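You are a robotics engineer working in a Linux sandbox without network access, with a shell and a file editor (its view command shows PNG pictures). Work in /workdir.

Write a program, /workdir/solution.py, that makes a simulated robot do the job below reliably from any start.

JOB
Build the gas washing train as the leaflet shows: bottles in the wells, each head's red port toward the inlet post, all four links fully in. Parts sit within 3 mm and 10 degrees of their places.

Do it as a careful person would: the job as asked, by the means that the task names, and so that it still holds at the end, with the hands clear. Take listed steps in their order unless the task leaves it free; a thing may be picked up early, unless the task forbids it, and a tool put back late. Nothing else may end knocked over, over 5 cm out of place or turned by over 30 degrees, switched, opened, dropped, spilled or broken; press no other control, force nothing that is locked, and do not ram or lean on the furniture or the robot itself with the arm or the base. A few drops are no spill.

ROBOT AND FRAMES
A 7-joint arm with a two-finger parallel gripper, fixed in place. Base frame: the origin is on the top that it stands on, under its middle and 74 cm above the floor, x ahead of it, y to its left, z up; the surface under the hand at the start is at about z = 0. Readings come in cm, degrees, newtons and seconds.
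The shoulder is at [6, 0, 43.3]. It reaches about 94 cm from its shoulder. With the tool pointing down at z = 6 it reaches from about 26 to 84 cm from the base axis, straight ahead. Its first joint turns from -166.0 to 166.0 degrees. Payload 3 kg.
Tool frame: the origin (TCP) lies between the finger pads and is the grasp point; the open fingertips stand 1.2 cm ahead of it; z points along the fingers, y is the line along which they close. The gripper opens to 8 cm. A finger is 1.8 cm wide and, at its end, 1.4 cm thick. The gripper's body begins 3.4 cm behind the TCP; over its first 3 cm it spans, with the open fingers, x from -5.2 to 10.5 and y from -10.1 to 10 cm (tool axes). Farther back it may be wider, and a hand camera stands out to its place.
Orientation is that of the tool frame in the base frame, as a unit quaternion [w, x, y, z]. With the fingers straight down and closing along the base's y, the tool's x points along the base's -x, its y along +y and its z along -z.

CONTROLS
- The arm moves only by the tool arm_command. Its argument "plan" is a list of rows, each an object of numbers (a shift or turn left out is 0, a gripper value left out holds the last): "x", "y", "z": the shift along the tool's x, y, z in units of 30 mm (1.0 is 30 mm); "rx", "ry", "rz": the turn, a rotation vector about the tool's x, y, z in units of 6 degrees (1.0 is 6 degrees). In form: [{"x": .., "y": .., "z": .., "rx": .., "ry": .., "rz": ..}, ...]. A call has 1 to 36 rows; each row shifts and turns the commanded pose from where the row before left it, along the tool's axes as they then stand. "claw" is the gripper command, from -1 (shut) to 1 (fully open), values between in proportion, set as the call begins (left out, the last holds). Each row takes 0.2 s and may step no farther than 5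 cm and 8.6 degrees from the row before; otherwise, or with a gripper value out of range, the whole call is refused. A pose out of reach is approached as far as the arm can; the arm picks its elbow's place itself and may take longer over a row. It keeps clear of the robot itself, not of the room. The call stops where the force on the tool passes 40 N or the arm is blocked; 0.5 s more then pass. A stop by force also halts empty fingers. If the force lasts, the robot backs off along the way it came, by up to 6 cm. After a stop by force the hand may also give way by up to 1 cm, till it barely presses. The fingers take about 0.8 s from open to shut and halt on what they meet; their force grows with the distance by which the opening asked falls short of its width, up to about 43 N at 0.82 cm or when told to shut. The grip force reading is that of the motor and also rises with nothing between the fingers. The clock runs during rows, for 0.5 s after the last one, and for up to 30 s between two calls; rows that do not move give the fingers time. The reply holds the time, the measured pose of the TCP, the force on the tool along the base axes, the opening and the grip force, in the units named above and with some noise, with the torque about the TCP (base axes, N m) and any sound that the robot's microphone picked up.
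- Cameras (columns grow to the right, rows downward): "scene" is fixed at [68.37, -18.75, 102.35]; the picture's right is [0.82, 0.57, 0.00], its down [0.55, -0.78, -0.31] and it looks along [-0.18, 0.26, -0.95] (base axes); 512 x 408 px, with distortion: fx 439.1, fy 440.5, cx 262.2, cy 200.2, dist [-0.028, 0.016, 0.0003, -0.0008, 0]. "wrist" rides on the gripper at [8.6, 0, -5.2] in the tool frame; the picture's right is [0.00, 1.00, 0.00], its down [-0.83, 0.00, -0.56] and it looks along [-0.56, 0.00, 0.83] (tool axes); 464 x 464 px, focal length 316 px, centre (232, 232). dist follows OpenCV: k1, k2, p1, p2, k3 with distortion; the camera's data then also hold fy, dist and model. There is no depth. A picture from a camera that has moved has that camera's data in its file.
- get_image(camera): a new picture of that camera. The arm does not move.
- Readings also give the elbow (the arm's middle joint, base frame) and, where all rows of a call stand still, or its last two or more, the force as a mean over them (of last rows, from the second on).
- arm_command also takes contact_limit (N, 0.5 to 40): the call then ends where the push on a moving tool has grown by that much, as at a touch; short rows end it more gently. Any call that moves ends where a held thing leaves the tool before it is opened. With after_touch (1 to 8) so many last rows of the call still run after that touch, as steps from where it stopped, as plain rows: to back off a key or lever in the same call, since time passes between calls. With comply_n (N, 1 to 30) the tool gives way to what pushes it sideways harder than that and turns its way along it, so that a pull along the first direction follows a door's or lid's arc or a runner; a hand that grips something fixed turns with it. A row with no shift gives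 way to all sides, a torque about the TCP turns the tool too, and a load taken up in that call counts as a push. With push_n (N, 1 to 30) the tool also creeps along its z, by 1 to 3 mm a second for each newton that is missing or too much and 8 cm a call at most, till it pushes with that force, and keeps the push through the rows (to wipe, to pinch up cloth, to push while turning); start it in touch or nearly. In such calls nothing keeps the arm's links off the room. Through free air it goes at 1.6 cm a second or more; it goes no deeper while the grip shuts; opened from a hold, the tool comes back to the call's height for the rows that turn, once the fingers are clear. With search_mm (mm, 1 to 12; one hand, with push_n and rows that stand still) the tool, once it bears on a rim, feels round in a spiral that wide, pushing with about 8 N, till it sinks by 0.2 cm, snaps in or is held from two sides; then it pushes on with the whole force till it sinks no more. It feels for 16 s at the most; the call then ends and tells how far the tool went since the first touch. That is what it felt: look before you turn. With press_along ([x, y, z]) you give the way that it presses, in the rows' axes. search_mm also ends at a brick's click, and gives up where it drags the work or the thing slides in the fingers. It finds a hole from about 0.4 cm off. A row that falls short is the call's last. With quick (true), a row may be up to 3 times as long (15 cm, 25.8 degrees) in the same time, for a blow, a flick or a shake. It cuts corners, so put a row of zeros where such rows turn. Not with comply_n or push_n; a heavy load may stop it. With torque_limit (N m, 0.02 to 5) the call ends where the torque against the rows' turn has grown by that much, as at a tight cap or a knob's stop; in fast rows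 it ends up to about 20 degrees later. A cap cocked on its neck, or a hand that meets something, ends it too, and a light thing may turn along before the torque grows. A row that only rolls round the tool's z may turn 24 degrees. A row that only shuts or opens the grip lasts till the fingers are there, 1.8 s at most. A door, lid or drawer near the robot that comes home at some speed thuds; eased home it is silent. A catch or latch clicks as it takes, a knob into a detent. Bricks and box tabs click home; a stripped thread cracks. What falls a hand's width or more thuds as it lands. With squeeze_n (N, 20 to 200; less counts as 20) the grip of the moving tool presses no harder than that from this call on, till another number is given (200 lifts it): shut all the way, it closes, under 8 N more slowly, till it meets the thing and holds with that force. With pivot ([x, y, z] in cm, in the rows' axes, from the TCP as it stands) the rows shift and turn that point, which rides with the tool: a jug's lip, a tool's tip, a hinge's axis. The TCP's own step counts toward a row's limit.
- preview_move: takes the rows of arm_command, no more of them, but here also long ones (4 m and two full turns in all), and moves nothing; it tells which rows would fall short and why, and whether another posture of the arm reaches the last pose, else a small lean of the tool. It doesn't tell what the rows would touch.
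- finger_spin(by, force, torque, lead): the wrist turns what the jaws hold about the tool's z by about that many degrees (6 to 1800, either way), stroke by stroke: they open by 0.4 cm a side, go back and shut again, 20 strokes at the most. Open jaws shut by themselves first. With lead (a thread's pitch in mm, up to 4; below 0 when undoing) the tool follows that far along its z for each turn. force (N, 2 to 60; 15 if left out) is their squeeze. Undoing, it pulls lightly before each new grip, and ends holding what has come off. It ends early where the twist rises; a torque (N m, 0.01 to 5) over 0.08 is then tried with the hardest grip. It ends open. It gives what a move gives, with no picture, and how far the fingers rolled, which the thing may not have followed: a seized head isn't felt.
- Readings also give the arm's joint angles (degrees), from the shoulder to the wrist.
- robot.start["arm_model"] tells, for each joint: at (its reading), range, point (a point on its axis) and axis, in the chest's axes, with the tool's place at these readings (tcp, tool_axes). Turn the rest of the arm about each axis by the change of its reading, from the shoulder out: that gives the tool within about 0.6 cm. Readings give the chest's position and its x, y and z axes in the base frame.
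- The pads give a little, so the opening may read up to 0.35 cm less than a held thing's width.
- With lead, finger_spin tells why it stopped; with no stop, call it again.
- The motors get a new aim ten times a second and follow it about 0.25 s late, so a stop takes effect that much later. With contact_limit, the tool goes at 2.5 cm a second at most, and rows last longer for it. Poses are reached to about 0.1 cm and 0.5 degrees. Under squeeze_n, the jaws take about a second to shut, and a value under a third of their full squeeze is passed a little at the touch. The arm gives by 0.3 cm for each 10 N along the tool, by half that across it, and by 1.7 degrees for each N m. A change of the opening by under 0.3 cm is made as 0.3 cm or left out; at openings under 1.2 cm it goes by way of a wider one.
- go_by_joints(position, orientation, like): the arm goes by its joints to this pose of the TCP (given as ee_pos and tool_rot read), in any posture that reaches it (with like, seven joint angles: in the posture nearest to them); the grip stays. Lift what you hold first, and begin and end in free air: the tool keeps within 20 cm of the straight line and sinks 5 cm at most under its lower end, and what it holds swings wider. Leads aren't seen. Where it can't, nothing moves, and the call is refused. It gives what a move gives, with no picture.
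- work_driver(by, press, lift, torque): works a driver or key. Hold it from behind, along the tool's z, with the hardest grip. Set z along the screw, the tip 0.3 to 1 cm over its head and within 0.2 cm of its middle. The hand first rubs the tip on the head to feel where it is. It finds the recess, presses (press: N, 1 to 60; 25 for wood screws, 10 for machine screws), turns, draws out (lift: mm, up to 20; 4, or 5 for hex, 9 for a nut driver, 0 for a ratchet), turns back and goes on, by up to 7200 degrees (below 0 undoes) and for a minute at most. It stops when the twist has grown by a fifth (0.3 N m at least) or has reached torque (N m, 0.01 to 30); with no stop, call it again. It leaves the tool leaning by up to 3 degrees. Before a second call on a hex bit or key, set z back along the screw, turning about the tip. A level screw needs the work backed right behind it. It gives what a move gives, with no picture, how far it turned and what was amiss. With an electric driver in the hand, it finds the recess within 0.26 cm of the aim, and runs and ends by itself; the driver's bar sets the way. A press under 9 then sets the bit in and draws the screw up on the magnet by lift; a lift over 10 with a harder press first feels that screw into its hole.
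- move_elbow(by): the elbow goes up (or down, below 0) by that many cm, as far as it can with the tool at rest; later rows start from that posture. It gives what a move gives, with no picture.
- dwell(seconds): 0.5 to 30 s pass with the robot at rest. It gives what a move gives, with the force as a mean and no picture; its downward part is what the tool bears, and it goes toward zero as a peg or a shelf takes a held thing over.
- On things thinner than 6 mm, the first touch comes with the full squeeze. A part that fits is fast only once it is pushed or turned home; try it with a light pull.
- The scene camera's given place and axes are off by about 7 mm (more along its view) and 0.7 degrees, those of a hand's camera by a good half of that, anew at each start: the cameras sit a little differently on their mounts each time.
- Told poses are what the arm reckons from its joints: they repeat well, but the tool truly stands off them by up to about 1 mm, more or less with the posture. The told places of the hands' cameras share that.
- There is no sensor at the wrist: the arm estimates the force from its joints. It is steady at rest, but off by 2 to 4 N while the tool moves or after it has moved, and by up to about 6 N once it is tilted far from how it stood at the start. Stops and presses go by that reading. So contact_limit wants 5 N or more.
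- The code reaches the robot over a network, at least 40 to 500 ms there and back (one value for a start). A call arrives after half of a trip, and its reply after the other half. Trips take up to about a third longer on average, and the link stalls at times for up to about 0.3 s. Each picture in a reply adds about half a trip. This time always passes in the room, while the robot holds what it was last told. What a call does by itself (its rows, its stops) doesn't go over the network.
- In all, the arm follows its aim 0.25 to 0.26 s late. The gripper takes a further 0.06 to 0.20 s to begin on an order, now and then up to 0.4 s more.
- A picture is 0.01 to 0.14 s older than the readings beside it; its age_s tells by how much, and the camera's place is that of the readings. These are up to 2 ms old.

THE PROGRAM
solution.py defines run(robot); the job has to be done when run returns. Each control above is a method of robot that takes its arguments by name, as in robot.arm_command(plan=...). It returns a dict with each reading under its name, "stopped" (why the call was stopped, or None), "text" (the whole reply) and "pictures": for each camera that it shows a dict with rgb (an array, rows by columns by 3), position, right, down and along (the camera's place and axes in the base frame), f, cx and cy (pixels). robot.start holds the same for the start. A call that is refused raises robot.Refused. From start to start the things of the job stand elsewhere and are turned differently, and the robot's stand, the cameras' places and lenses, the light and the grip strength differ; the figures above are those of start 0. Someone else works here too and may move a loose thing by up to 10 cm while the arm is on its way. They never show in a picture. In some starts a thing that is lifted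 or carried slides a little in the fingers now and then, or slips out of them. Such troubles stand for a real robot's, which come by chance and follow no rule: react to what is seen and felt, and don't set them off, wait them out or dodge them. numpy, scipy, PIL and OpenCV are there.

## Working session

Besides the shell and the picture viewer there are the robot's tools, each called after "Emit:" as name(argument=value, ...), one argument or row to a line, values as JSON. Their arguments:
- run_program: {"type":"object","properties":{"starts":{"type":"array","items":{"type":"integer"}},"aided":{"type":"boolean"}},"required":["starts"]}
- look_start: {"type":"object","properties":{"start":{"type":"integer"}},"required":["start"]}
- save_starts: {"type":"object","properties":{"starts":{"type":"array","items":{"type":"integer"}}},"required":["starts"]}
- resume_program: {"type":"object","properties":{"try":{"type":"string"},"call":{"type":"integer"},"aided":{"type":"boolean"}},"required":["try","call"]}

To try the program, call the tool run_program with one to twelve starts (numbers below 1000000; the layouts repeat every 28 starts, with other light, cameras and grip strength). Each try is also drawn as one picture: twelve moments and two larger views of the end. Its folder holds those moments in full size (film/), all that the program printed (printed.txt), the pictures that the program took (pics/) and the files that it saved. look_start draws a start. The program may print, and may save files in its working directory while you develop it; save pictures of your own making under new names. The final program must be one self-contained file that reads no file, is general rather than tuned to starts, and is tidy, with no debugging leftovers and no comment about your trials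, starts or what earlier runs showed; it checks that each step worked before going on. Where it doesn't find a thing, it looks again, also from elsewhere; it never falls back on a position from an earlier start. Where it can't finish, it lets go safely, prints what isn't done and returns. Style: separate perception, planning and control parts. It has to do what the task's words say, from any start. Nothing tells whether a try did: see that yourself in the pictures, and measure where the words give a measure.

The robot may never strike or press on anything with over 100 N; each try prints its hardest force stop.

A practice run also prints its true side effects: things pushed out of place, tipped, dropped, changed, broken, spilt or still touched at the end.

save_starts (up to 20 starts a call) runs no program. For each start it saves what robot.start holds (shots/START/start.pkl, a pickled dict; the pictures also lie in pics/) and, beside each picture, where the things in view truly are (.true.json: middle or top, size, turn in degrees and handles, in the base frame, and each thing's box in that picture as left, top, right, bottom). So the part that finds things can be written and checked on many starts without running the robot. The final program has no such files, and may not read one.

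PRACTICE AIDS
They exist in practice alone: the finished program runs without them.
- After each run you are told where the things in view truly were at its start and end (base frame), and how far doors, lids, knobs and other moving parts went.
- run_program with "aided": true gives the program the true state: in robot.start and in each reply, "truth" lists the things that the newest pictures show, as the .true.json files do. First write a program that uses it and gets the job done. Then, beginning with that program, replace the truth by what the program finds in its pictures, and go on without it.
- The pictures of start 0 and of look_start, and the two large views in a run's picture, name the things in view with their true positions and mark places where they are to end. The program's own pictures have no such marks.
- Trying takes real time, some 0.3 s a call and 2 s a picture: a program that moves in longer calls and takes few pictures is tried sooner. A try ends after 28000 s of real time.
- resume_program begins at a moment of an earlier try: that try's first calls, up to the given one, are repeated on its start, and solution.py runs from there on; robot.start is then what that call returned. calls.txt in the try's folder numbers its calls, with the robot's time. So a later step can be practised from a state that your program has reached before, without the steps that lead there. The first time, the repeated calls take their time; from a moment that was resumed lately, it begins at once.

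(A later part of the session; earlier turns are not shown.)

```bash
cd /workdir && cat src/c4_grasp.py src/c5_plan.py
```

```text
STRAIGHT = {"bottle": 4.5, "head": 8.0, "link": 3.0}  # how far a part is lifted or lowered in a straight line
BLOCKED = 50.0  # costs from here on stand for what can't be done


@dataclass(eq=False)
class Grasp:
    """A way to hold a part: the tool's pose in the part's frame, and the gap between the pads, shut and open."""
    hold: np.ndarray
    width: float
    opening: float
    slant: float = 0.0  # of the way to the part and back
    exact: bool = True  # the part stays as it is while the fingers shut


@dataclass
class Visit:
    """The hand's way to a part at `frame`: from the posture `joints` down in straight lines."""
    grasp: Grasp
    frame: np.ndarray
    cost: float
    joints: np.ndarray = None

    @property
    def tool(self):
        return self.frame @ self.grasp.hold


def pad_reach(lean):
    """How far the pads reach beyond the TCP, along a direction that far off the tool's z axis."""
    return 1.2 * abs(np.cos(np.radians(lean))) + 0.9 * abs(np.sin(np.radians(lean)))


def bottle_holds(upright):
    if upright:
        return 2 * BOTTLE_RADIUS, [(shift(z=z) @ turn("y", lean), cost + abs(lean) / 15)
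                                   for z, cost in ((7.2, 0), (7.9, 0.4)) for lean in (0, -15, 15, -30, 30)]
    return 2 * BOTTLE_RADIUS, [(shift(z=z) @ turn("y", lean) @ shift(z=0.3) @ turn("z", flip), cost)
                               for z, cost in ((6.6, 0.4), (7.4, 0.6)) for lean in (38, 42, 46, 50, 58, 64)
                               for flip in (0, 180)]


def head_holds(upright):
    return 2 * HEAD_RADIUS, [(shift(z=pad_reach(lean) + 0.3 - HEAD_HEIGHT) @ turn("z", yaw) @ turn("y", lean),
                              abs(lean) / 12) for yaw in range(0, 360, 20) for lean in (0, -12, 12, -24, 24)]


def link_holds(upright):
    """By the flat faces of its grip; a lying one across both legs, leaning, so that it can be stood up."""
    if upright:
        return 2 * GRIP_HALF[1], [(shift(z=GRIP_Z) @ turn("y", lean) @ shift(z=rise), abs(lean) / 15 + rise)
                                  for lean in (0, -15, 15, -30, 30) for rise in (0, 1.1)]
    return 2 * (LEG_X + LEG_RADIUS), [
        (shift(0, depth - pad_reach(90 - lean), 2.4) @ turn("x", lean) @ turn("z", flip), cost)
        for lean in (38, 42, 46, 50, 58, 62) for depth, cost in ((0.5, 0), (0.35, 0.8)) for flip in (-90, 90)]


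PROPER_HOLDS = {"bottle": bottle_holds, "head": head_holds, "link": link_holds}


def alike(kind, frame):
    """The poses in which a part looks the same as in this one."""
    step = {"bottle": 15, "link": 180, "head": 360}[kind]
    return [frame @ turn("z", yaw) for yaw in range(0, 360, step)]


def proper_picks(part):
    """The ways to take a part that let it be seated, or stood up if it lies."""
    if not (part.upright or part.kind == "bottle" or part.kind == "link" and part.level):
        return []
    width, holds = PROPER_HOLDS[part.kind](part.upright)
    grasps = [(Grasp(hold @ FINGERS_DOWN, width, width + 1.1), cost) for hold, cost in holds]
    return [Visit(grasp, frame, cost) for frame in alike(part.kind, part.pose) for grasp, cost in grasps]


def crowding(solids, tools, widths, openings, slants, hopeless=-0.01):
    """What it costs to bring the open hand down to each tool pose and to shut it there."""
    floors, others = [s for s in solids if s.floor], [s for s in solids if not s.floor]
    lack = np.maximum(tools[:, 2, 2] + 0.35, 0) + np.maximum(np.abs(tools[:, 2, 1]) - 0.55, 0)
    for gaps in (openings, widths):
        lack += 0.04 - hand_clearance(floors, tools, gaps, np.where(lack > -hopeless, hopeless, 0.04), hopeless)
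    room = np.where(lack > -hopeless, hopeless, 1.2)
    for rise in (0, 0.8, 1.8, 3, 4.5, 6.5, 9):
        live = room > hopeless
        room[live] = hand_clearance(others, lifted(tools[live], rise, slants[live]), openings[live], room[live], hopeless)
    lean = 1.5 * (1 + tools[:, 2, 2]) + 4 * np.abs(tools[:, 2, 1])
    return 2 * (1.2 - np.maximum(room, 0)) ** 2 + lean + penalty(lack + np.maximum(0.12 - room, 0))


def penalty(lack):
    return np.where(lack > 1e-6, BLOCKED * (1 + lack), 0.0)


def rated(visits, solids):
    """Those of the visits that have room, with the crowding added to their costs; the cheapest first."""
    if not visits:
        return []
    columns = zip(*((v.tool, v.grasp.width, v.grasp.opening, v.grasp.slant) for v in visits))
    costs = crowding(solids, *map(np.array, columns)) + [visit.cost for visit in visits]
    return [replace(visits[i], cost=costs[i]) for i in np.argsort(costs, kind="stable") if costs[i] < BLOCKED]


@dataclass
class Handle:
    """A stretch of a part that the pads can pinch: across `axis`, or from any side if it is round."""
    middle: tuple
    half: tuple
    axis: int
    round: bool
    width: float
    askew: float  # by how many degrees the fingers may be off; the part then turns as they shut
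    cost: float = 0.0


HANDLES = {
    "bottle": [Handle((0, 0, BOTTLE_HEIGHT / 2), (0, 0, 4.0), 2, True, 2 * BOTTLE_RADIUS, 25)],
    "head": [Handle((0, 0, -HEAD_HEIGHT / 2), (0, 0, 0.7), 2, True, 2 * HEAD_RADIUS, 12),
             Handle((-PORT_OFFSET, 0, -6.5), (0, 0, 2.2), 2, True, 2 * TUBE_RADIUS, 35, 1.0)],
    "link": [Handle((0, 0, 1.6), (0, 0, 1.2), 0, False, 2 * (LEG_X + LEG_RADIUS), 12),
             Handle((0, 0, GRIP_Z), (0.5, 0, 0.5), 1, False, 2 * GRIP_HALF[1], 35),
             Handle((0, 0, GRIP_Z), (0.5, 0.3, 0), 2, False, 2 * GRIP_HALF[2], 25),
             Handle((-LEG_X, 0, 1.3), (0, 0, 1.1), 2, True, 2 * LEG_RADIUS, 55, 0.5),
             Handle((LEG_X, 0, 1.3), (0, 0, 1.1), 2, True, 2 * LEG_RADIUS, 55, 0.5)]}


class PinchSearch:
    """Seeks any way to pinch a part by a handle, for one that has to be put elsewhere first.

    A pinch is a row of numbers from -1 to 1: the hand's three angles, the spot on the handle, the spot
    on the pads, how far the fingers drag the part as they shut, their opening and the slant of the way.
    """

    def __init__(self, kinematics, part, handle, solids):
        self.kinematics, self.part, self.handle, self.solids = kinematics, part, handle, solids
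        self.rows, self.costs = np.empty((0, 11)), np.empty(0)

    def shape(self, rows):
        """For each row the tool's pose, the part's pose when pinched, the opening, the slant, a cost and a lack."""
        part, handle = self.part, self.handle
        angles = rows[:, :3] * [200, 25, 65] + [0, 0, 180]
        tools = np.tile(np.eye(4), (len(rows), 1, 1))
        tools[:, :3, :3] = Rotation.from_euler("ZXY", angles, degrees=True).as_matrix()
        spots = carry(part.pose, handle.middle + rows[:, 3:6] * handle.half)
        drags, closing, axis = 2.5 * rows[:, 8] ** 3, tools[:, :3, 1], part.pose[:3, handle.axis]
        on_pad = np.c_[0.7 * rows[:, 6], drags, 0.5 + 0.55 * rows[:, 7]]
        tools[:, :3, 3] = spots - np.einsum("nij,nj->ni", tools[:, :3, :3], on_pad)
        along = np.outer(closing @ axis, axis)
        across = unit(closing - along if handle.round else along)
        askew = np.arccos(np.clip((across * closing).sum(1), -1, 1))
        swing = Rotation.from_rotvec(unit(np.cross(across, closing)) * askew[:, None]).as_matrix()
        frames = np.tile(part.pose, (len(rows), 1, 1))
        frames[:, :3, :3] = swing @ part.pose[:3, :3]
        frames[:, :3, 3] = spots - drags[:, None] * closing + np.einsum("nij,nj->ni", swing, part.pose[:3, 3] - spots)
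        openings = np.minimum(handle.width + 2 * np.abs(drags) + 2.5 + 1.5 * rows[:, 9], 7.9)
        slants = 0.35 * np.maximum(rows[:, 10], 0)
        overlap = np.minimum(0.9 - np.abs(on_pad[:, 0]), 1.2 - on_pad[:, 2])
        excess = np.degrees(askew) / handle.askew
        costs = 1.0 + handle.cost + 1.5 * excess ** 2 + np.abs(drags) + 3 * slants + 8 * np.maximum(0.45 - overlap, 0)
        return tools, frames, openings, slants, costs, 2 * np.maximum(excess - 1, 0)

    def rate(self, rows):
        tools, frames, openings, slants, costs, lack = self.shape(rows)
        spare = np.minimum(*(self.kinematics.spare_reach(lifted(tools, rise, slants)) for rise in (0, 10)))
        lack += np.maximum(0.3 - spare, 0)
        live = lack < 2
        tools, openings, slants, widths = tools[live], openings[live], slants[live], np.full(live.sum(), self.handle.width)
        own, body = np.full(len(tools), 0.6), part_solids(self.part.kind, self.part.pose)
        for rise in (0, 0.7, 1.5, 2.5, 4, 6):
            own = hand_clearance(body, lifted(tools, rise, slants), openings, own, -1)
        holds = np.linalg.inv(frames[live]) @ tools
        shut = hand_clearance(part_solids(self.part.kind, np.eye(4)), holds, widths + 0.4, 0.05, -1)
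        lack[live] += np.maximum(0.25 - own, 0) + 0.05 - shut
        tight = np.full(len(rows), 10 * BLOCKED)
        tight[live] = crowding(self.solids, tools, widths, openings, slants, -3) + 4 * (0.6 - own)
        lack += np.maximum(tight / BLOCKED - 1, 0)
        return costs + 0.7 * np.clip(2 - spare, 0, 2) + np.minimum(tight, 5) + penalty(lack)

    def breed(self, random):
        """Improves on the pinches found so far, by varying the best ones less and less."""
        for spread in (None, 0.4, 0.28, 0.2, 0.14, 0.1, 0.06):
            if spread is None:
                rows = random.uniform(-1, 1, (1500, 11))
            else:
                kin = self.varied(12, 0.15)
                rows = self.rows[kin + kin[:4] + kin[:2]].repeat(16, axis=0)
                steps = random.normal(0, spread, rows.shape) * np.r_[0.2, 1, 0.5, np.ones(8)]
                rows = np.clip(rows + steps * (random.random(rows.shape) < 0.6), -1, 1)
            self.rows, self.costs = np.r_[self.rows, rows], np.r_[self.costs, self.rate(rows)]

    def varied(self, count, apart):
        """The indices of the cheapest rows whose hand angles differ."""
        chosen, angles, costs = [], self.rows[:, :3] * [2, 0.25, 0.65], self.costs.copy()
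        for _ in range(count):
            chosen.append(costs.argmin())
            costs[np.linalg.norm(angles - angles[chosen[-1]], axis=1) < apart] = np.inf
        return chosen

    def picks(self):
        chosen = self.varied(16, 0.08)
        return [Visit(Grasp(inverse(frame) @ tool, self.handle.width, opening, slant, exact=False), frame, cost)
                for tool, frame, opening, slant, _, _, cost in zip(*self.shape(self.rows[chosen]), self.costs[chosen])
                if cost < BLOCKED]


def pinches(kinematics, part, solids, random):
    """Rated pinches for a part. The search goes on for longer where it is tight."""
    searches, best = [PinchSearch(kinematics, part, handle, solids) for handle in HANDLES[part.kind]], np.inf
    for _ in range(6):
        for search in searches:
            if search.costs.min(initial=np.inf) <= best + 1.3 * BLOCKED:
                search.breed(random)
        best = min(search.costs.min() for search in searches)
        if not 4.5 < best < 3 * BLOCKED:
            break
    return sorted((visit for search in searches for visit in search.picks()), key=lambda visit: visit.cost)


@dataclass
class Move:
    part: Part
    pick: Visit
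    place: Visit
    seats: bool

    @property
    def cost(self):
        return self.pick.cost + self.place.cost


def lying_poses(kind):
    """How a part can lie on something level, round the origin."""
    if kind == "link":
        return [shift(z=GRIP_HALF[1]) @ turn("x", side) @ shift(z=-2.3) for side in (90, -90)]
    radius, middle = (BOTTLE_RADIUS, BOTTLE_HEIGHT / 2) if kind == "bottle" else (HEAD_RADIUS, -HEAD_LENGTH / 3)
    return [shift(z=radius) @ turn("y", -90) @ shift(z=-middle)]


class Planner:
    """Decides which part goes where next, and how it is held."""

    def __init__(self, router, scene):
        self.router, self.kinematics, self.scene = router, router.kinematics, scene
        self.random, self.later_efforts = np.random.default_rng(0), {}

    def way_out(self, kind, visit, postures, solids):
        """For the postures that can leave a visit upward: the posture at the top, and the strain on the way."""
        grasp, tool = visit.grasp, visit.tool
        balls = hand_balls(grasp.opening) + load_balls(kind, inverse(grasp.hold))
        low = lifted(tool, STRAIGHT[kind], grasp.slant)
        column = np.array([lifted(tool, rise, grasp.slant) for rise in np.arange(STRAIGHT[kind] + 2, 22)])
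        for drift in (0, 8) if np.linalg.norm(tool[:2, 3]) < 50 else (0, -7):
            tops = moved(column, drift * outward(tool))
            clear = tool_clearance(over_loose_parts(solids), tops, balls) > 1.3
            stations = [low, (low + tops[clear.argmax()]) / 2, tops[clear.argmax()]]
            if not clear.any() or (drift and tool_clearance(solids, stations, balls).min() < 0.6):
                continue
            path = [np.array(postures)]
            good = self.router.arm_clearance(solids, path[0]) > 0
            for station in stations:
                joints, reached = self.kinematics.follow(np.tile(station, (len(good), 1, 1)), path[-1])
                good &= reached & (np.abs(joints - path[-1]).max(1) < 25)
                path.append(joints)
            if good.any():
                return list(zip(path[-1][good], self.kinematics.strain(np.array(path)).max(0)[good] + abs(drift) / 20))
        return []

    def reachable(self, kind, visits, solids, joints, most=96):
        """Those of the rated visits that the arm can make, with their postures; the best first among each dozen."""
        spare = self.kinematics.spare_reach(np.array([visit.tool for visit in visits]).reshape(-1, 4, 4))
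        visits = list(itertools.compress(visits, spare > 0.1))[:most]
        for first in range(0, len(visits), 12):
            batch = visits[first:first + 12]
            found = [replace(visit, joints=top, cost=visit.cost + strain + np.abs(top - joints).max() / 300)
                     for visit, postures in zip(batch, self.kinematics.postures([visit.tool for visit in batch]))
                     if postures for top, strain in self.way_out(kind, visit, postures, solids)]
            yield from sorted(found, key=lambda visit: visit.cost)

    def picks(self, part, solids, proper):
        """The rated ways to take a part: the proper ones, or else any pinches."""
        if proper:
            return rated(proper_picks(part), solids)
        return pinches(self.kinematics, part, solids + [under_rack(self.scene.kit)], self.random)

    def pick_cost(self, part, solids, proper):
        visits = self.reachable(part.kind, self.picks(part, solids, proper), solids, self.kinematics.zero, 36)
        return next((visit.cost for visit in visits), BLOCKED)

    def place(self, part, grasp, goals, joints):
        """The best visit that takes a held part to one of the goals (frame, cost), or None."""
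        solids = self.scene.solids(without=[part])
        if part.kind != "link" and not grasp.exact:  # a round part may lie rolled any way
            closing = grasp.hold[:3, 1]
            goals = [(frame @ turn("z", side - heading(closing)), cost) for frame, cost in goals for side in (90, -90)]
        visits = rated([Visit(grasp, frame, cost) for frame, cost in goals], solids)
        return next(self.reachable(part.kind, visits, solids, joints), None)

    def transfer(self, part, goals, joints, proper=True, seats=False):
        """The cheapest move of a part to one of the goals, or None."""
        solids, best, tried = self.scene.solids(without=[part]), None, []
        for pick in self.reachable(part.kind, self.picks(part, solids, proper), solids, joints, 180) if goals else ():
            if len(tried) > 20 or best and (len(tried) > 7 or pick.cost + 1 > best.cost - min(c for _, c in goals)):
                break
            if pick.grasp not in tried:
                tried.append(pick.grasp)
                place = self.place(part, pick.grasp, goals, pick.joints)
                if place is not None and (best is None or pick.cost + place.cost < best.cost):
                    best = Move(part, pick, place, seats)
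        return best

    def seating(self, part, joints):
        """The move of a part into the train, or None."""
        if part.kind == "link" and not part.upright:
            return None
        loose, body = self.scene.loose_solids(without=[part]), load_balls(part.kind, np.eye(4))
        seats = [self.scene.seat(part.kind, index) for index in self.scene.open_seats(part.kind)]
        seats = [s for s in seats if tool_clearance(loose, [lifted(s, rise) for rise in (0, 2, 4)], body).min() > 0.2]
        seats = seats if part.kind == "bottle" else seats[-1:]
        return self.transfer(part, [(goal, 0.0) for s in seats for goal in alike(part.kind, s)], joints, seats=True)

    def spare_places(self, part, upright):
        """The poses on the board or in the rack where a part may wait, with their costs."""
        scene, kind = self.scene, part.kind
        if kind == "head" and upright:
            others = [head.mark for head in scene.of_kind("head") if head is not part]
            return [(site @ turn("z", yaw), 0.0) for site in scene.head_sites()[:4] for yaw in range(0, 360, 30)
                    if all(np.linalg.norm(site[:3, 3] - other) > 2 for other in others)]
        xs, ys = (-27.5, -24.5, -21.5, -18, -12, -6, 0, 6, 12, 17), (-14.5, -11, -7.5, -3, 2, 6, 9)
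        spots = frames_around(scene.kit @ shift(z=BOARD_TOP), xs, ys, range(0, 360, 30))
        frames = np.concatenate([spots @ rest for rest in ([np.eye(4)] if upright else lying_poses(kind))])
        body = load_balls(kind, np.eye(4))
        outline = carry(inverse(scene.kit), body[0][0] @ frames[:, :3, :3].transpose(0, 2, 1) + frames[:, None, :3, 3])
        on_board = (np.abs(outline[..., :2] - BOARD_MIDDLE) < np.subtract(BOARD_HALF, 0.6)).all((1, 2))
        room = tool_clearance([s for s in scene.fixtures() if not s.floor], frames, body, 4.0)
        apart = tool_clearance(scene.loose_solids(without=[part]), frames, body, 8.0)
        costs = (4 - room) / 4 + (8 - apart) / 4 + np.linalg.norm(frames[:, :3, 3] - part.mark, axis=1) / 60
        free = on_board & (room > 1.2) & (apart > 3)
        return list(zip(frames[free], costs[free]))

    def later_solids(self, part):
        """What will be in the way when it is a part's turn."""
        if part.kind != "link":
            return self.scene.solids(without=[part])
        others = self.scene.of_kind("bottle") + self.scene.of_kind("head") + [part]
        return self.scene.solids(without=others) + self.scene.finished_train()

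    def waiting_places(self, part, upright):
        """The spare places from which a part can be taken properly when it is its turn, with that cost added."""
        places = self.spare_places(part, upright)
        if part.kind == "head" or not places:
            return places
        width, holds = PROPER_HOLDS[part.kind](upright)
        holds = [turn("z", yaw) @ hold @ FINGERS_DOWN for hold, cost in holds if cost < 0.5 for yaw in (0, 180)]
        tools = (np.array([frame for frame, _ in places])[:, None] @ holds).reshape(-1, 4, 4)
        costs = crowding(self.later_solids(part), tools, *np.outer([width, width + 1.1, 0], np.ones(len(tools))))
        best = costs.reshape(len(places), -1).argsort(1)[:, :2] + len(holds) * np.arange(len(places))[:, None]
        best, onward = best[costs[best] < BLOCKED], np.full(len(places), BLOCKED)
        for index, postures in zip(best, self.kinematics.postures(tools[best], thorough=False)):
            if postures:
                place = index // len(holds)
                onward[place] = min(onward[place], costs[index] + self.kinematics.strain(postures[0]))
        return [(frame, cost + more) for (frame, cost), more in zip(places, onward) if more < 4]

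    def refuge(self, part, grasp, joints):
        """The visit to a place where a part that is held can be put for now, or None."""
        for upright in (True, False) if grasp.exact else (False,):
            visit = self.place(part, grasp, self.spare_places(part, upright), joints)
            if visit is not None:
                return visit
        return None

    def escape(self, tool, joints, balls, held):
        """Tool poses that lead up from a pose until the hand is above all loose parts."""
        solids, path = self.scene.solids(without=[held]), []
        others = [solid for solid in solids if not solid.floor]
        while tool_clearance(over_loose_parts(solids), tool, balls)[0] < 1.3 and len(path) < 10:
            steps = np.array([lifted(tool, 2.0, slant) for slant in (0, 0.35, 0.8, -0.8)])
            postures, reached = self.kinematics.follow(steps, np.tile(joints, (len(steps), 1)))
            if not reached.any():
                break
            choice = np.where(reached, tool_clearance(others, steps, balls, 0.3), -np.inf).argmax()
            tool, joints = steps[choice], postures[choice]
            path.append(tool)
        return path

    def effort(self, part, solids):
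        """What it costs to get a part out from among the solids."""
        cost = self.pick_cost(part, solids, True)
        return cost if cost < 3.5 else min(cost, 2.5 + self.pick_cost(part, solids, False))

    def would_be_shut_in(self, link):
        """Whether a link is better moved now, before the train is in the way."""
        if min(solid.distance(link.mark) for solid in self.scene.finished_train()) > 13:
            return False
        if (link, link.moves) not in self.later_efforts:
            self.later_efforts[link, link.moves] = self.effort(link, self.later_solids(link))
        later = self.later_efforts[link, link.moves]
        return later > 3.5 and later > 1.0 + self.effort(link, self.scene.solids(without=[link]))

    def preparations(self, part, joints):
        """Moves that make a part easier to seat: stood up at a spare place, or put there as it is."""
        if proper_picks(part):
            yield self.transfer(part, self.waiting_places(part, True), joints)
        yield self.transfer(part, self.waiting_places(part, part.upright), joints, proper=False)

    def options(self, joints):
        """The moves to try, the most useful first; None for each that isn't possible."""
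        scene = self.scene
        stage = next(kind for kind in STAGES if scene.open_seats(kind))
        loose = sorted((part for part in scene.parts if not part.seated and part.moves < 6),
                       key=lambda p: (p.moves > 2, p.upright == (p.kind == "bottle"),
                                      abs(carry(inverse(scene.kit), p.mark)[1])))
        due = [part for part in loose if part.kind == stage]
        for link in loose:
            if link.kind == "link" != stage and self.would_be_shut_in(link):
                yield from self.preparations(link, joints)
        for part in due:
            yield self.seating(part, joints)
            if stage == "bottle" and not part.upright:
                yield from self.preparations(part, joints)
        for part in due:
            if not (part.kind == "head" and part.upright):
                yield from self.preparations(part, joints)
        spots = [part.mark for part in due] + [scene.seat(stage, index)[:3, 3] for index in scene.open_seats(stage)]
        for part in loose:
            if part.kind not in (stage, "head") and np.linalg.norm((spots - part.mark)[:, :2], axis=1).min() < 9:
                yield from self.preparations(part, joints)

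    def next_move(self, joints):
        return next((move for move in self.options(joints) if move is not None), None)
```

```bash
cd /workdir && cat src/d1_arm.py src/d2_look.py
```

```text
# ======================================================================================
# Control
# ======================================================================================


class Arm:
    """The robot's commands, in terms of base-frame poses."""

    def __init__(self, robot):
        self.robot = robot
        self.kinematics = Kinematics(robot.start)
        self.router = Router(self.kinematics)
        self.read(robot.start)
        self.aim, self.shut = self.pose, False

    def read(self, reply):
        w, x, y, z = reply["tool_rot"]
        self.pose = pose(reply["ee_pos"], Rotation.from_quat([x, y, z, w]).as_matrix())
        self.joints = np.array(reply["joint angles"], float)
        self.force = np.array(reply["wrist_force"], float)
        self.width, self.stopped = reply["width"], reply["stopped"]
        return reply

    def swing(self, joints, splits=2):
        """Goes to a posture by the joints; with a load, in short swings. Tells whether the robot accepted them."""
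        if np.abs(joints - self.joints)[:6].max() > (45 if self.shut else 90):
            return self.swing((self.joints + joints) / 2, splits) and self.swing(joints, splits)
        target = self.kinematics.forward(joints)[0][0]
        x, y, z, w = Rotation.from_matrix(target[:3, :3]).as_quat().tolist()
        try:
            self.read(self.robot.go_by_joints(position=target[:3, 3].tolist(), orientation=[w, x, y, z],
                                              like=joints.tolist()))
        except self.robot.Refused:
            return splits > 0 and self.swing((self.joints + joints) / 2, splits - 1) and self.swing(joints, splits - 1)
        self.aim = self.pose if self.stopped else target
        if self.stopped:
            raise Trouble(f"a move was stopped: {self.stopped}")
        return True

    def travel(self, solids, joints, balls):
        """Goes to a posture on a clear way. Tells whether it got there."""
        for refused in range(8):
            stops = next(itertools.islice(self.router.routes(solids, self.joints, joints, balls), refused, None), None)
            if stops is None:
                break
            if all(self.swing(stop) for stop in stops):
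                return True
        return False

    def rows(self, first, last, step):
        spin = Rotation.from_matrix(first[:3, :3].T @ last[:3, :3]).as_rotvec(degrees=True)
        way = last[:3, 3] - first[:3, 3]
        count = max(1, int(np.ceil(max(np.linalg.norm(way) / step, np.linalg.norm(spin) / 6))))
        rows = []
        for i in range(count):
            axes = first[:3, :3] @ Rotation.from_rotvec(spin * i / count, degrees=True).as_matrix()
            values = np.r_[axes.T @ way / 3, spin / 6] / count
            rows.append(dict(zip(("x", "y", "z", "rx", "ry", "rz"), values.tolist())))
        return rows

    def line(self, *legs, **options):
        """Moves straight through (pose, cm per row) legs. Tells whether it got to the end."""
        rows, last = [], self.aim
        for target, step in legs:
            rows += self.rows(last, target, step)
            last = target
        for first in range(0, len(rows), 36):
            self.read(self.robot.arm_command(plan=rows[first:first + 36], **options))
            if self.stopped:
                self.aim = self.pose
                return False
        self.aim = last
        return True

    def feel_for_hole(self):
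        """Feels round in a small spiral, pushing down lightly, till the held part sinks in."""
        down = (-self.pose[2, :3]).tolist()
        self.read(self.robot.arm_command(plan=[{}] * 5, push_n=8, search_mm=4, press_along=down))
        self.aim = pose(self.pose[:3, 3], self.aim[:3, :3])

    def claw(self, opening):
        """Sets the opening; 0 grips with the full force."""
        self.shut = opening == 0
        rows = 2 + int(abs(self.width - opening) / 2.5)
        self.read(self.robot.arm_command(plan=[{}] * rows, claw=min(opening, 8.0) / 4 - 1))

    def picture(self, camera):
        return self.robot.get_image(camera=camera)["pictures"][camera]



# Where the hand's camera stands and what it aims at, in the kit's frame; for some, the way the fingers face.
OVERVIEW = (((-20, -6, 43), (-28, -4, 0)), ((-4, -12, 43), (-5, -5, 0)), ((15, -10, 43), (17, -5, 0)))
CALIBRATION = (((0, -22, 25), (-2, -6, 4), 90), ((-6, -7, 27), (-7, -7, 5), 180), ((-10, -7, 27), (-8, -7, 5), 0))
SURVEY = (((-22, -20, 40), (-27, -18, 0)), ((-24, 6, 40), (-26, 9, 0)), ((-3, 8, 40), (-3, 14, 0)),
          ((13, 2, 32), (14, 4, 3)), ((24, 11, 37), (27, 12, 0)), ((27, 0, 34), (25, 0, 0)),
          ((22, -22, 36), (27, -17, 0)))
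OUTSKIRTS = tuple(((x * 0.85, min(y * 0.8, 12), 38), (x, y, 0)) for x, y in (
    (-42, -12), (-42, 12), (-25, 26), (25, 24), (40, 10), (40, -14), (14, -28), (-14, -28)))
AUDIT = (((-9, -17, 29), (-4, 0, 12)), ((3, -7, 33), (1, 0, 12)), ((14, -17, 29), (6, 0, 12)))
# The same in the base frame, for when the kit has not been found.
SEARCH = (((38, -8, 45), (45, -20, 0)), ((50, 0, 45), (72, 0, 0)), ((38, 8, 45), (45, 20, 0)))


class Lookout:
    """Takes the hand's camera round and keeps the scene up to date."""

    def __init__(self, arm, scene):
        self.arm, self.scene = arm, scene
        self.camera = HandCamera(arm.robot.start["pictures"]["wrist"], arm.pose)
        self.evidence = {}  # for each part, the views taken since it last moved
        self.studied = []  # points that close-ups were taken of
        self.lost_near = None

    def look(self):
        return self.camera.view(self.arm.picture("wrist"), self.arm.pose[:3, 3], self.arm.width)

    def look_from(self, sights, facings=range(0, 360, 30)):
        """A list with the view from the best of the sights (eye, target, cost); empty if none can be had."""
        solids, balls = self.scene.solids(), hand_balls(self.arm.width)
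        for joints in itertools.islice(self.arm.router.viewpoints(solids, self.arm.joints, balls, sights, facings), 4):
            if self.arm.travel(solids, joints, balls):
                return [self.look()]
        return []

    def tour(self, kit, stations):
        views = []
        for eye, target, *facing in stations:
            eye, target = carry(kit, eye), carry(kit, target)
            outward = unit(eye * [1, 1, 0])
            sights = [(eye + a * outward + b * UP, target, (abs(a) + b) / 8) for a, b in (
                (0, 0), (-6, 0), (6, 0), (0, 5), (-13, 0))]
            facings = [heading(kit[:3, 0]) + f + d for f in facing for d in (0, -30, 30)] or range(0, 360, 30)
            views += self.look_from(sights, facings)
        return views

    def close_ups(self, point):
        """Views of a point from three sides."""
        views, screens = [], self.scene.screens()
        self.studied.append(point)
        for bearing in heading(point) + np.array([180, 60, -60]):
            eyes = [(point + distance * (turn("z", bearing + aside) @ turn("y", slant))[:3, 2],
                     abs(aside) / 50 + abs(slant - 35) / 25 + (distance - 21) / 6)
                    for aside in (0, -40, 40) for slant in (35, 18) for distance in (21, 27)]
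            views += self.look_from([(eye, point, cost + 3 * any(s.hides(eye, point) for s in screens))
                                     for eye, cost in eyes])
        return views

    def find_bench(self):
        """Finds the kit, the error of the camera's mount and the leaflet. Returns the views taken."""
        scene, views = self.scene, []
        for bearing in (0, 45, -45, 0):
            score, kit = find_kit(views + [View(self.arm.picture("scene"))])
            if score > 0.3:
                scene.kit = kit
                views = self.tour(kit, OVERVIEW)
                score, kit = find_kit(views)
            if score > 0.3:
                scene.kit = kit
                views += self.tour(kit, CALIBRATION + SURVEY)
                scene.kit, self.camera.error = calibrate(views, kit)
                if scene.kit is not None:
                    scene.leaflet = find_leaflet(views, scene.kit)
                    return views
            scene.kit = None
            views = self.tour(turn("z", bearing), SEARCH)
        raise Trouble("the kit was not found")

    def forget(self, part):
        self.scene.parts.remove(part)
        self.evidence.pop(part, None)
        self.lost_near = part.mark

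    def register(self, views):
        """Adds the parts that the views show to the scene. Returns them and the blue spots left unexplained."""
        scene = self.scene
        for part in scene.parts[:]:
            if part not in self.evidence or self.evidence[part] is not views:
                if sum(is_gone(part, view, scene.screens()) for view in views) > 1:
                    self.forget(part)
        sites = [site for site in scene.head_sites()
                 if all(np.linalg.norm(head.mark - site[:3, 3]) > 2 for head in scene.of_kind("head"))]
        heads = [find_head(views, site, scene.screens()) for site in sites if "head" in scene.missing()]
        found = [Part("head", frame, level=True) for frame in heads if frame is not None]
        scene.parts += found
        blue, spots = find_blue_parts(views, scene)
        for part in blue:
            settle(part, views, scene)
        scene.parts += blue
        for part in found + blue:
            part.seated, self.evidence[part] = scene.seat_of(part) is not None, views
        return found + blue, spots

    def is_news(self, point):
        return self.scene.is_near(point) and all(np.linalg.norm(point - seen) > 3.5 for seen in self.studied)

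    def take_stock(self, views, stations):
        """Looks on until all parts are known. Parts that lie, and unclear spots, get close-ups."""
        scene, stations, self.studied = self.scene, list(stations), []
        while True:
            found, spots = self.register(views)
            lying = [part for part in found if not part.upright and self.is_news(part.mark)]
            leads = [point for point in (spot.at_height(2.5) for spot in spots) if self.is_news(point)]
            if lying:
                for part in lying:
                    self.forget(part)
                    views += self.close_ups(part.mark)
            elif not scene.missing():
                return
            elif leads and len(self.studied) < 6:
                views += self.close_ups(leads[0])
            elif stations:
                views += self.tour(scene.kit, stations[:3])
                del stations[:3]
            else:
                return

    def survey(self):
        """Brings the scene up to date after something has changed, starting where it happened."""
        kit, stations = self.scene.kit, OVERVIEW + SURVEY + AUDIT[::2]
        if self.lost_near is not None:
            stations = sorted(stations, key=lambda s: np.linalg.norm((carry(kit, s[1]) - self.lost_near)[:2]))
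        self.take_stock(self.tour(kit, stations[:3]), [*stations[3:], *OUTSKIRTS])

    def check_surroundings(self, view, point, held=None):
        """Raises Trouble if the view shows that something has been moved near the point."""
        scene = self.scene
        for part in scene.parts:
            if part is not held and not part.seated and is_gone(part, view, scene.screens()):
                self.forget(part)
                raise Trouble(f"a {part.kind} is no longer where it was")
        for spot in strange_spots(view, scene):
            places = spot.at_height(np.array([2.5, BOARD_TOP + BAND_Z]))
            if np.linalg.norm((places - point)[:, :2], axis=1).min() < 13 and self.is_news(places[0]):
                self.lost_near = places[0]
                self.studied.append(places[0])
                raise Trouble("something unknown is in the way")

    def confirm(self, part, view):
        """Refines a part's pose with a new view. Raises Trouble if the part isn't there."""
        screens = self.scene.screens(without=[part])
        frame = find_again(part, view, screens)
        if frame is None or np.linalg.norm(Part(part.kind, frame).mark - part.mark) > 0.6:
            self.forget(part)
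            raise Trouble(f"a {part.kind} is not where it should be")
        if part.level:
            part.pose = frame
        else:
            self.evidence[part] = self.evidence[part] + [view]
            part.pose = fit_part(part.kind, self.evidence[part], part.pose, screens, FREE, (0.25, 0.12))[0]

    def find_seat(self, move, view):
        """The pose that a part has to end in, from where the view shows the well, the bottle or the ports."""
        scene, kind, frame = self.scene, move.part.kind, move.place.frame
        screens = scene.screens(without=[move.part])
        index = scene.seat_of(Part(kind, frame))
        if kind == "bottle":
            rim = moved(frame, (BLOCK_TOP - WELL_FLOOR) * UP)[:3, 3]
            seen = locate_well([view], rim, screens)
            return frame if seen is None or np.linalg.norm(seen - rim) > 0.3 else moved(frame, seen - rim)
        if kind == "head":
            bottle = scene.seated_at("bottle", index)
            self.confirm(bottle, view)
            return moved(frame, (bottle.pose[:3, 3] - frame[:3, 3]) * [1, 1, 0])
        ports = []
        for place, red in ((index - 1, False), (index, True)):
            top = scene.seated_at("head", place).pose if place >= 0 else scene.kit @ shift(POST_X, 0, TRAIN_TOP)
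            port = carry(top, (-PORT_OFFSET if red else PORT_OFFSET, 0, 0))
            seen = locate_port([view], port, red, screens)
            ports.append(port if seen is None or np.linalg.norm(seen - port) > 0.35 else seen)
        line = (ports[1] - ports[0]) * np.sign((ports[1] - ports[0]) @ frame[:3, 0])
        return shift(*np.mean(ports, 0)[:2], frame[2, 3]) @ turn("z", heading(line))

    def audit(self):
        """Looks at the finished train; forgets the parts that aren't in their seats."""
        views = self.tour(self.scene.kit, AUDIT)
        for part in self.scene.parts[:]:
            frame, (mark, _) = fit_part(part.kind, views, part.pose, self.scene.screens(without=[part]), SNUG)
            seen = Part(part.kind, frame)
            if mark < 0.3 or self.scene.seat_of(seen) is None or abs(seen.mark[2] - part.mark[2]) > 0.25:
                self.forget(part)
```

```bash
cd /workdir && cat src/d3_work.py dev.py lg.sh
```

```text
ENTRY = {"bottle": BLOCK_TOP - WELL_FLOOR, "head": 1.3, "link": PORT_DEPTH}  # how deep a part goes into its seat
MOST_TROUBLES = 6


class Builder:
    """Carries the moves out and checks each step."""

    def __init__(self, robot):
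        self.arm, self.scene = Arm(robot), Scene()
        self.lookout = Lookout(self.arm, self.scene)
        self.planner = Planner(self.arm.router, self.scene)
        self.held, self.grasp = None, None

    def glide(self, *tools):
        """Moves through free air, along straight lines."""
        if not self.arm.line(*[(tool, 2.0) for tool in tools]):
            self.check_hold()
            raise Trouble(f"a move was stopped: {self.arm.stopped}")

    def lower(self, *tools):
        """Moves down along straight lines, feeling for anything in the way."""
        if not self.arm.line(*[(tool, 0.5) for tool in tools], contact_limit=8):
            self.check_hold()
            raise Trouble("something was touched on the way down")

    def check_hold(self):
        """Raises Trouble if the part has left the fingers."""
        if self.held is not None and abs(self.arm.width - self.grasp.width + 0.05) > 0.45:
            part, self.held = self.held, None
            part.pose = self.arm.pose @ inverse(self.grasp.hold)
            self.lookout.forget(part)
            raise Trouble(f"the {part.kind} is not in the fingers")

    def hover(self, visit, grasp):
        """Brings the hand over a place."""
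        balls = hand_balls(grasp.opening) + (load_balls(self.held.kind, inverse(grasp.hold)) if self.held else [])
        try:
            if not self.arm.travel(self.scene.solids(without=[self.held]), visit.joints, balls):
                raise Trouble("no clear way was found")
        finally:
            self.check_hold()
        return self.arm.aim

    def pick(self, move):
        arm, part, grasp = self.arm, move.part, move.grasp
        part.moves += 1
        hold = inverse(part.pose) @ move.pick.frame @ grasp.hold
        arm.claw(grasp.opening)
        top = self.hover(move.pick, grasp)
        view = self.lookout.look()
        self.lookout.confirm(part, view)
        self.lookout.check_surroundings(view, part.mark)
        self.lower(lifted(part.pose @ hold, STRAIGHT[part.kind]), lifted(part.pose @ hold, 3.5))
        self.lookout.confirm(part, self.lookout.look())
        tool = part.pose @ hold
        self.glide(lifted(tool, 3.0))
        if not arm.line((tool, 0.5), contact_limit=7):
            if arm.pose[2, 3] - tool[2, 3] > 0.35:
                self.lookout.forget(part)
                raise Trouble(f"the fingers met something above the {part.kind}")
            self.glide(lifted(arm.pose, 0.1))
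        arm.claw(0)
        self.held, self.grasp = part, replace(grasp, hold=grasp.hold @ inverse(tool) @ arm.pose)
        self.check_hold()
        self.glide(lifted(arm.aim, STRAIGHT[part.kind]), top)
        self.check_hold()

    def look_at_load(self):
        """Measures how the part sits in the fingers. Returns the view."""
        view, part = self.lookout.look(), self.held
        frame = fit_held(part.kind, view, view.tool @ inverse(self.grasp.hold))
        if frame is not None:
            self.grasp = replace(self.grasp, hold=inverse(frame) @ view.tool)
        part.pose = view.tool @ inverse(self.grasp.hold)
        return view

    def tool_for(self, frame):
        """The tool's pose that puts the held part at a frame."""
        return frame @ self.grasp.hold

    def push_home(self, goal):
        """Lowers the held part into its seat. Tells whether it is all the way in."""
        arm, tool = self.arm, self.tool_for(goal)
        for feel in (True, False):
            arm.line((moved(arm.aim, (tool[2, 3] - 0.7 - arm.aim[2, 3]) * UP), 0.5), contact_limit=8)
            self.check_hold()
            if arm.pose[2, 3] - tool[2, 3] < 0.3:
                return True
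            if feel:
                arm.feel_for_hole()
        return False

    def seat(self, move):
        """Puts the held part into the train."""
        kind = move.part.kind
        top = self.hover(move.place, self.grasp)
        for _ in range(3):
            view = self.look_at_load()
            self.lookout.check_surroundings(view, move.place.frame[:3, 3], move.part)
            goal = self.lookout.find_seat(move, view)
            if kind == "head":  # its dip tube is off the middle and goes in first
                entry = self.tool_for(goal @ shift(x=0.6))
                self.lower(lifted(entry, STRAIGHT[kind]))
                if not self.arm.line((lifted(entry, 5.0), 0.5), contact_limit=7):
                    self.glide(lifted(entry, STRAIGHT[kind]), top)
                    continue
            else:
                self.lower(lifted(self.tool_for(goal), STRAIGHT[kind]))
            self.lower(lifted(self.tool_for(goal), ENTRY[kind] + 1.2))
            self.look_at_load()
            self.lower(lifted(self.tool_for(goal), ENTRY[kind] + 0.7))
            if self.push_home(goal):
                return self.release(goal, top)
            self.glide(lifted(self.arm.aim, STRAIGHT[kind] - ENTRY[kind]), top)
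        raise Trouble(f"the {kind} did not go in")

    def park(self, visit):
        """Sets the held part down at a spare place."""
        top = self.hover(visit, self.grasp)
        self.lookout.check_surroundings(self.look_at_load(), visit.frame[:3, 3], self.held)
        self.lower(lifted(self.tool_for(visit.frame), STRAIGHT[self.held.kind]))
        self.look_at_load()
        tool = self.tool_for(visit.frame)
        self.lower(lifted(tool, STRAIGHT[self.held.kind] - 1.5))
        self.arm.line((lifted(tool, 0.5), 0.5), (lifted(tool, -0.15), 0.1), contact_limit=6)
        self.check_hold()
        if self.arm.pose[2, 3] - tool[2, 3] > 0.4:
            raise Trouble("something is in the way at the spare place")
        self.release(visit.frame, top)

    def release(self, frame, top):
        """Lets go of the part, backs off and checks that it stays where it was put."""
        part, self.held = self.held, None
        part.pose, part.level = frame, True
        self.arm.claw(self.grasp.opening)
        self.glide(lifted(self.arm.aim, STRAIGHT[part.kind]), top)
        self.lookout.confirm(part, self.lookout.look())
        part.seated = self.scene.seat_of(part) is not None
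        if part.kind == "bottle" and not part.upright:
            part.pose = frame_along(part.pose[:3, 3], part.pose[:3, 2])

    def rise(self):
        """Takes the hand up, out from among the parts."""
        balls = hand_balls(self.arm.width)
        if self.held is not None:
            balls += load_balls(self.held.kind, inverse(self.grasp.hold))
        for tool in self.planner.escape(self.arm.pose, self.arm.joints, balls, self.held):
            self.arm.line((tool, 1.5))

    def make_safe(self):
        """Empties the hand, if need be at a spare place, and takes it up."""
        for _ in range(3):
            try:
                if self.held is None:
                    break
                self.rise()
                visit = self.planner.refuge(self.held, self.grasp, self.arm.joints)
                if visit is not None:
                    self.park(visit)
            except Trouble as trouble:
                print(f"{trouble}; trying again")
        if self.held is not None:
            self.arm.line((lifted(self.arm.aim, -25), 0.5), contact_limit=6)
            self.lookout.forget(self.held)
            self.held = None
        if self.arm.shut:
            self.arm.claw(self.grasp.opening)
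        self.rise()

    def step(self):
        """Makes the next move. Tells whether the job is done."""
        if not any(self.scene.open_seats(kind) for kind in STAGES):
            self.lookout.audit()
            if any(self.scene.open_seats(kind) for kind in STAGES):
                raise Trouble("the train is not as it should be")
            return True
        move = self.planner.next_move(self.arm.joints)
        if move is None:
            for part in self.scene.parts[:]:
                if not part.seated:
                    self.lookout.forget(part)
            raise Trouble("no way was found to go on")
        self.pick(move)
        if move.seats:
            self.seat(move)
        else:
            self.park(move.place)
        return False

    def build(self):
        """Works until the job is done or too much has gone wrong. Tells whether it is done."""
        for _ in range(MOST_TROUBLES):
            try:
                if self.scene.kit is None:
                    self.lookout.take_stock(self.lookout.find_bench(), OUTSKIRTS)
                else:
                    self.lookout.survey()
                while not self.step():
                    pass
                return True
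            except Trouble as trouble:
                print(f"{trouble}; looking again")
                self.make_safe()
        return False


def run(robot):
    builder = Builder(robot)
    if builder.build():
        print("The gas washing train is built.")
    elif builder.scene.kit is None:
        print("Nothing is done: the kit was not found.")
    else:
        print("Not done:", ", ".join(f"{kind} {index + 1}" for kind in STAGES for index in builder.scene.open_seats(kind)))

# ---- development logging
import pickle as _pk, time as _tm, traceback as _tb
np.set_printoptions(precision=2,suppress=True,linewidth=200)
_L={'views':[],'events':[],'scenes':[]}; _out=open('dev.txt','w'); _B={}
def _log(*a): print('%6.1f'%_B.get('t',0),'#%d'%_B.get('n',0),*a,file=_out,flush=True)
def _kit(p): return (inverse(_B['b'].scene.kit)@p) if _B['b'].scene.kit is not None else p
def _d(p): q=_kit(p); return '(%.2f %.2f %.2f t%.1f y%.1f)'%(*q[:3,3],angle_between(q[:3,2],UP),heading(q[:3,0]))
def _wrap(cls,name,before=None,after=None):
    f=getattr(cls,name) if cls else globals()[name]
    def g(*a,**k):
        if before: before(*a,**k)
        r=f(*a,**k)
        if after: after(r,*a,**k)
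        return r
    if cls: setattr(cls,name,g)
    else: globals()[name]=g
def _read(r,self,reply):
    _B['t']=reply['time_s']; _B['n']=_B.get('n',-1)+1
    if reply.get('stopped'): _log('  stop:',reply['stopped'][:90],'F',reply['wrist_force'],'w',reply['width'])
_wrap(Arm,'read',after=_read)
_pic=Arm.picture
def _picture(self,camera):
    r=self.robot.get_image(camera=camera); _B['n']+=1; _B['truth']=r.get('truth'); return r['pictures'][camera]
Arm.picture=_picture
def _view(v,self,picture,position,opening):
    v.index=len(_L['views']); _L['views'].append((dict(picture),np.array(position),opening,_B.get('truth')))
_wrap(HandCamera,'view',after=_view)
_MID={'link':2.25,'bottle':4.3,'head':-4.5}; _NM={'link':'tube link','bottle':'gas washing bottle','head':'bottle head'}
def _err(kind,frame):
    T=[t for t in (_B.get('truth') or []) if t['name']==_NM[kind]]
    if not T: return ''
    c=carry(frame,[0,0,_MID[kind]]); t=min(T,key=lambda t:np.linalg.norm(c-t['centre']))
    return 'ERR%s tt%s'%(c-t['centre'],t['tilt'])
def _stock(r,self,*a):
    _log('STOCK',len(_L['views']),'views; missing',self.scene.missing())
    for p in self.scene.parts:
        if not p.seated: _log('   ',p.kind,_d(p.pose),'level' if p.level else '')
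_wrap(Lookout,'take_stock',after=_stock)
def _next0(self,j): _L['scenes'].append(_pk.dumps((self.scene.kit,self.scene.leaflet,[(p.kind,p.pose,p.level,p.seated,p.moves) for p in self.scene.parts],j))); _B['c']=_tm.process_time()
def _next(m,self,j):
    if m is None: return _log('MOVE none')
    ln=lambda v: angle_between((v.frame@m.grasp.hold)[:3,2],-UP)
    _log('MOVE %d'%(len(_L['scenes'])-1),m.part.kind,_d(m.part.pose),'SEAT' if m.seats else 'PARK',_d(m.place.frame),'w%.1f lean %.0f/%.0f cost %.1f %.1f %.1f cpu %.0f'%(m.grasp.width,ln(m.pick),ln(m.place),m.grasp.cost,m.pick.cost,m.place.cost,_tm.process_time()-_B['c']))
_wrap(Planner,'next_move',_next0,_next)
_conf=Lookout.confirm
def _confirm(self,part,view):
    f,sh=fit_part(part.kind,[view],part.pose,self.scene.screens(without=[part]),LEVEL); old=part.mark
    _L['events'].append(('confirm',view.index,part.kind,part.pose,f))
    _log('  confirm v%d'%view.index,part.kind,sh,'d',Part(part.kind,f).mark-old,_d(f),_err(part.kind,f))
    return _conf(self,part,view)
Lookout.confirm=_confirm
def _held(r,kind,view,frame):
    _L['events'].append(('held',view.index,kind,frame,r))
    if r is None: return _log('  held v%d NONE'%view.index)
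    a,b=inverse(view.tool)@frame,inverse(view.tool)@r; m=b@inverse(a)
    _log('  held v%d'%view.index,agreement(kind,[view],r,[]),'d',m[:3,3],'rot',Rotation.from_matrix(m[:3,:3]).as_rotvec(degrees=True),_err(kind,r),'w',_B['b'].arm.width)
_wrap(None,'fit_held',after=_held)
_wrap(Lookout,'find_seat',after=lambda r,self,move,view:_log('  seat at',_d(r)))
_wrap(None,'locate_ring',after=lambda r,views,point,trace:_log('   ring',None if r is None else r-point))
_wrap(Builder,'push_home',after=lambda r,self,goal:_log('  home',r,'off',self.arm.pose[:3,3]-self.tool_for(goal)[:3,3],'F',self.arm.force))
_wrap(Arm,'feel_for_hole',after=lambda r,self:_log('  FEEL',self.pose[:3,3]))
_wrap(Lookout,'forget',before=lambda self,p:_log('  forget',p.kind,_d(p.pose)))
_ti=Trouble.__init__
def _trouble(self,*a): _log('TROUBLE',*a); Exception.__init__(self,*a)
Trouble.__init__=_trouble
_wrap(Builder,'build',before=lambda self:_B.update(b=self))
_run=run
def run(robot):
    go=robot.go_by_joints
    def go2(**k):
        was=_B['b'].arm.joints.round().astype(int).tolist(); like=np.array(k['like'])
        try: r=go(**k)
        except robot.Refused as e: _log('  REFUSED',was,'->',like.round().astype(int).tolist(),np.array(k['position']),str(e)[:60]); raise
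        if np.abs(like-r['joint angles']).max()>6: _log('  POSTURE',like.round().astype(int).tolist(),'got',np.round(r['joint angles']).astype(int).tolist())
        return r
    robot.go_by_joints=go2
    try: _run(robot)
    except Exception: _log(_tb.format_exc()); print(_tb.format_exc()[-600:])
    finally:
        b=_B['b']; _L['error']=b.lookout.camera.error; _L['kit']=b.scene.kit; _L['leaflet']=b.scene.leaflet; _L['mount']=b.lookout.camera.mount
        _L['start']={k:v for k,v in robot.start.items() if k!='pictures'}
        _pk.dump(_L,open('log.pkl','wb')); _log('END cpu %.0f'%_tm.process_time())
#!/bin/bash
# short log: lg.sh run [from] [count]
grep -E "MOVE|TROUBLE|left the tool|STOCK|FEEL|NONE|home False|Error|blocked|passe|END" runs/$1/dev.txt | cut -c1-${W:-150} | tail -n +${2:-1} | head -${3:-40}
```

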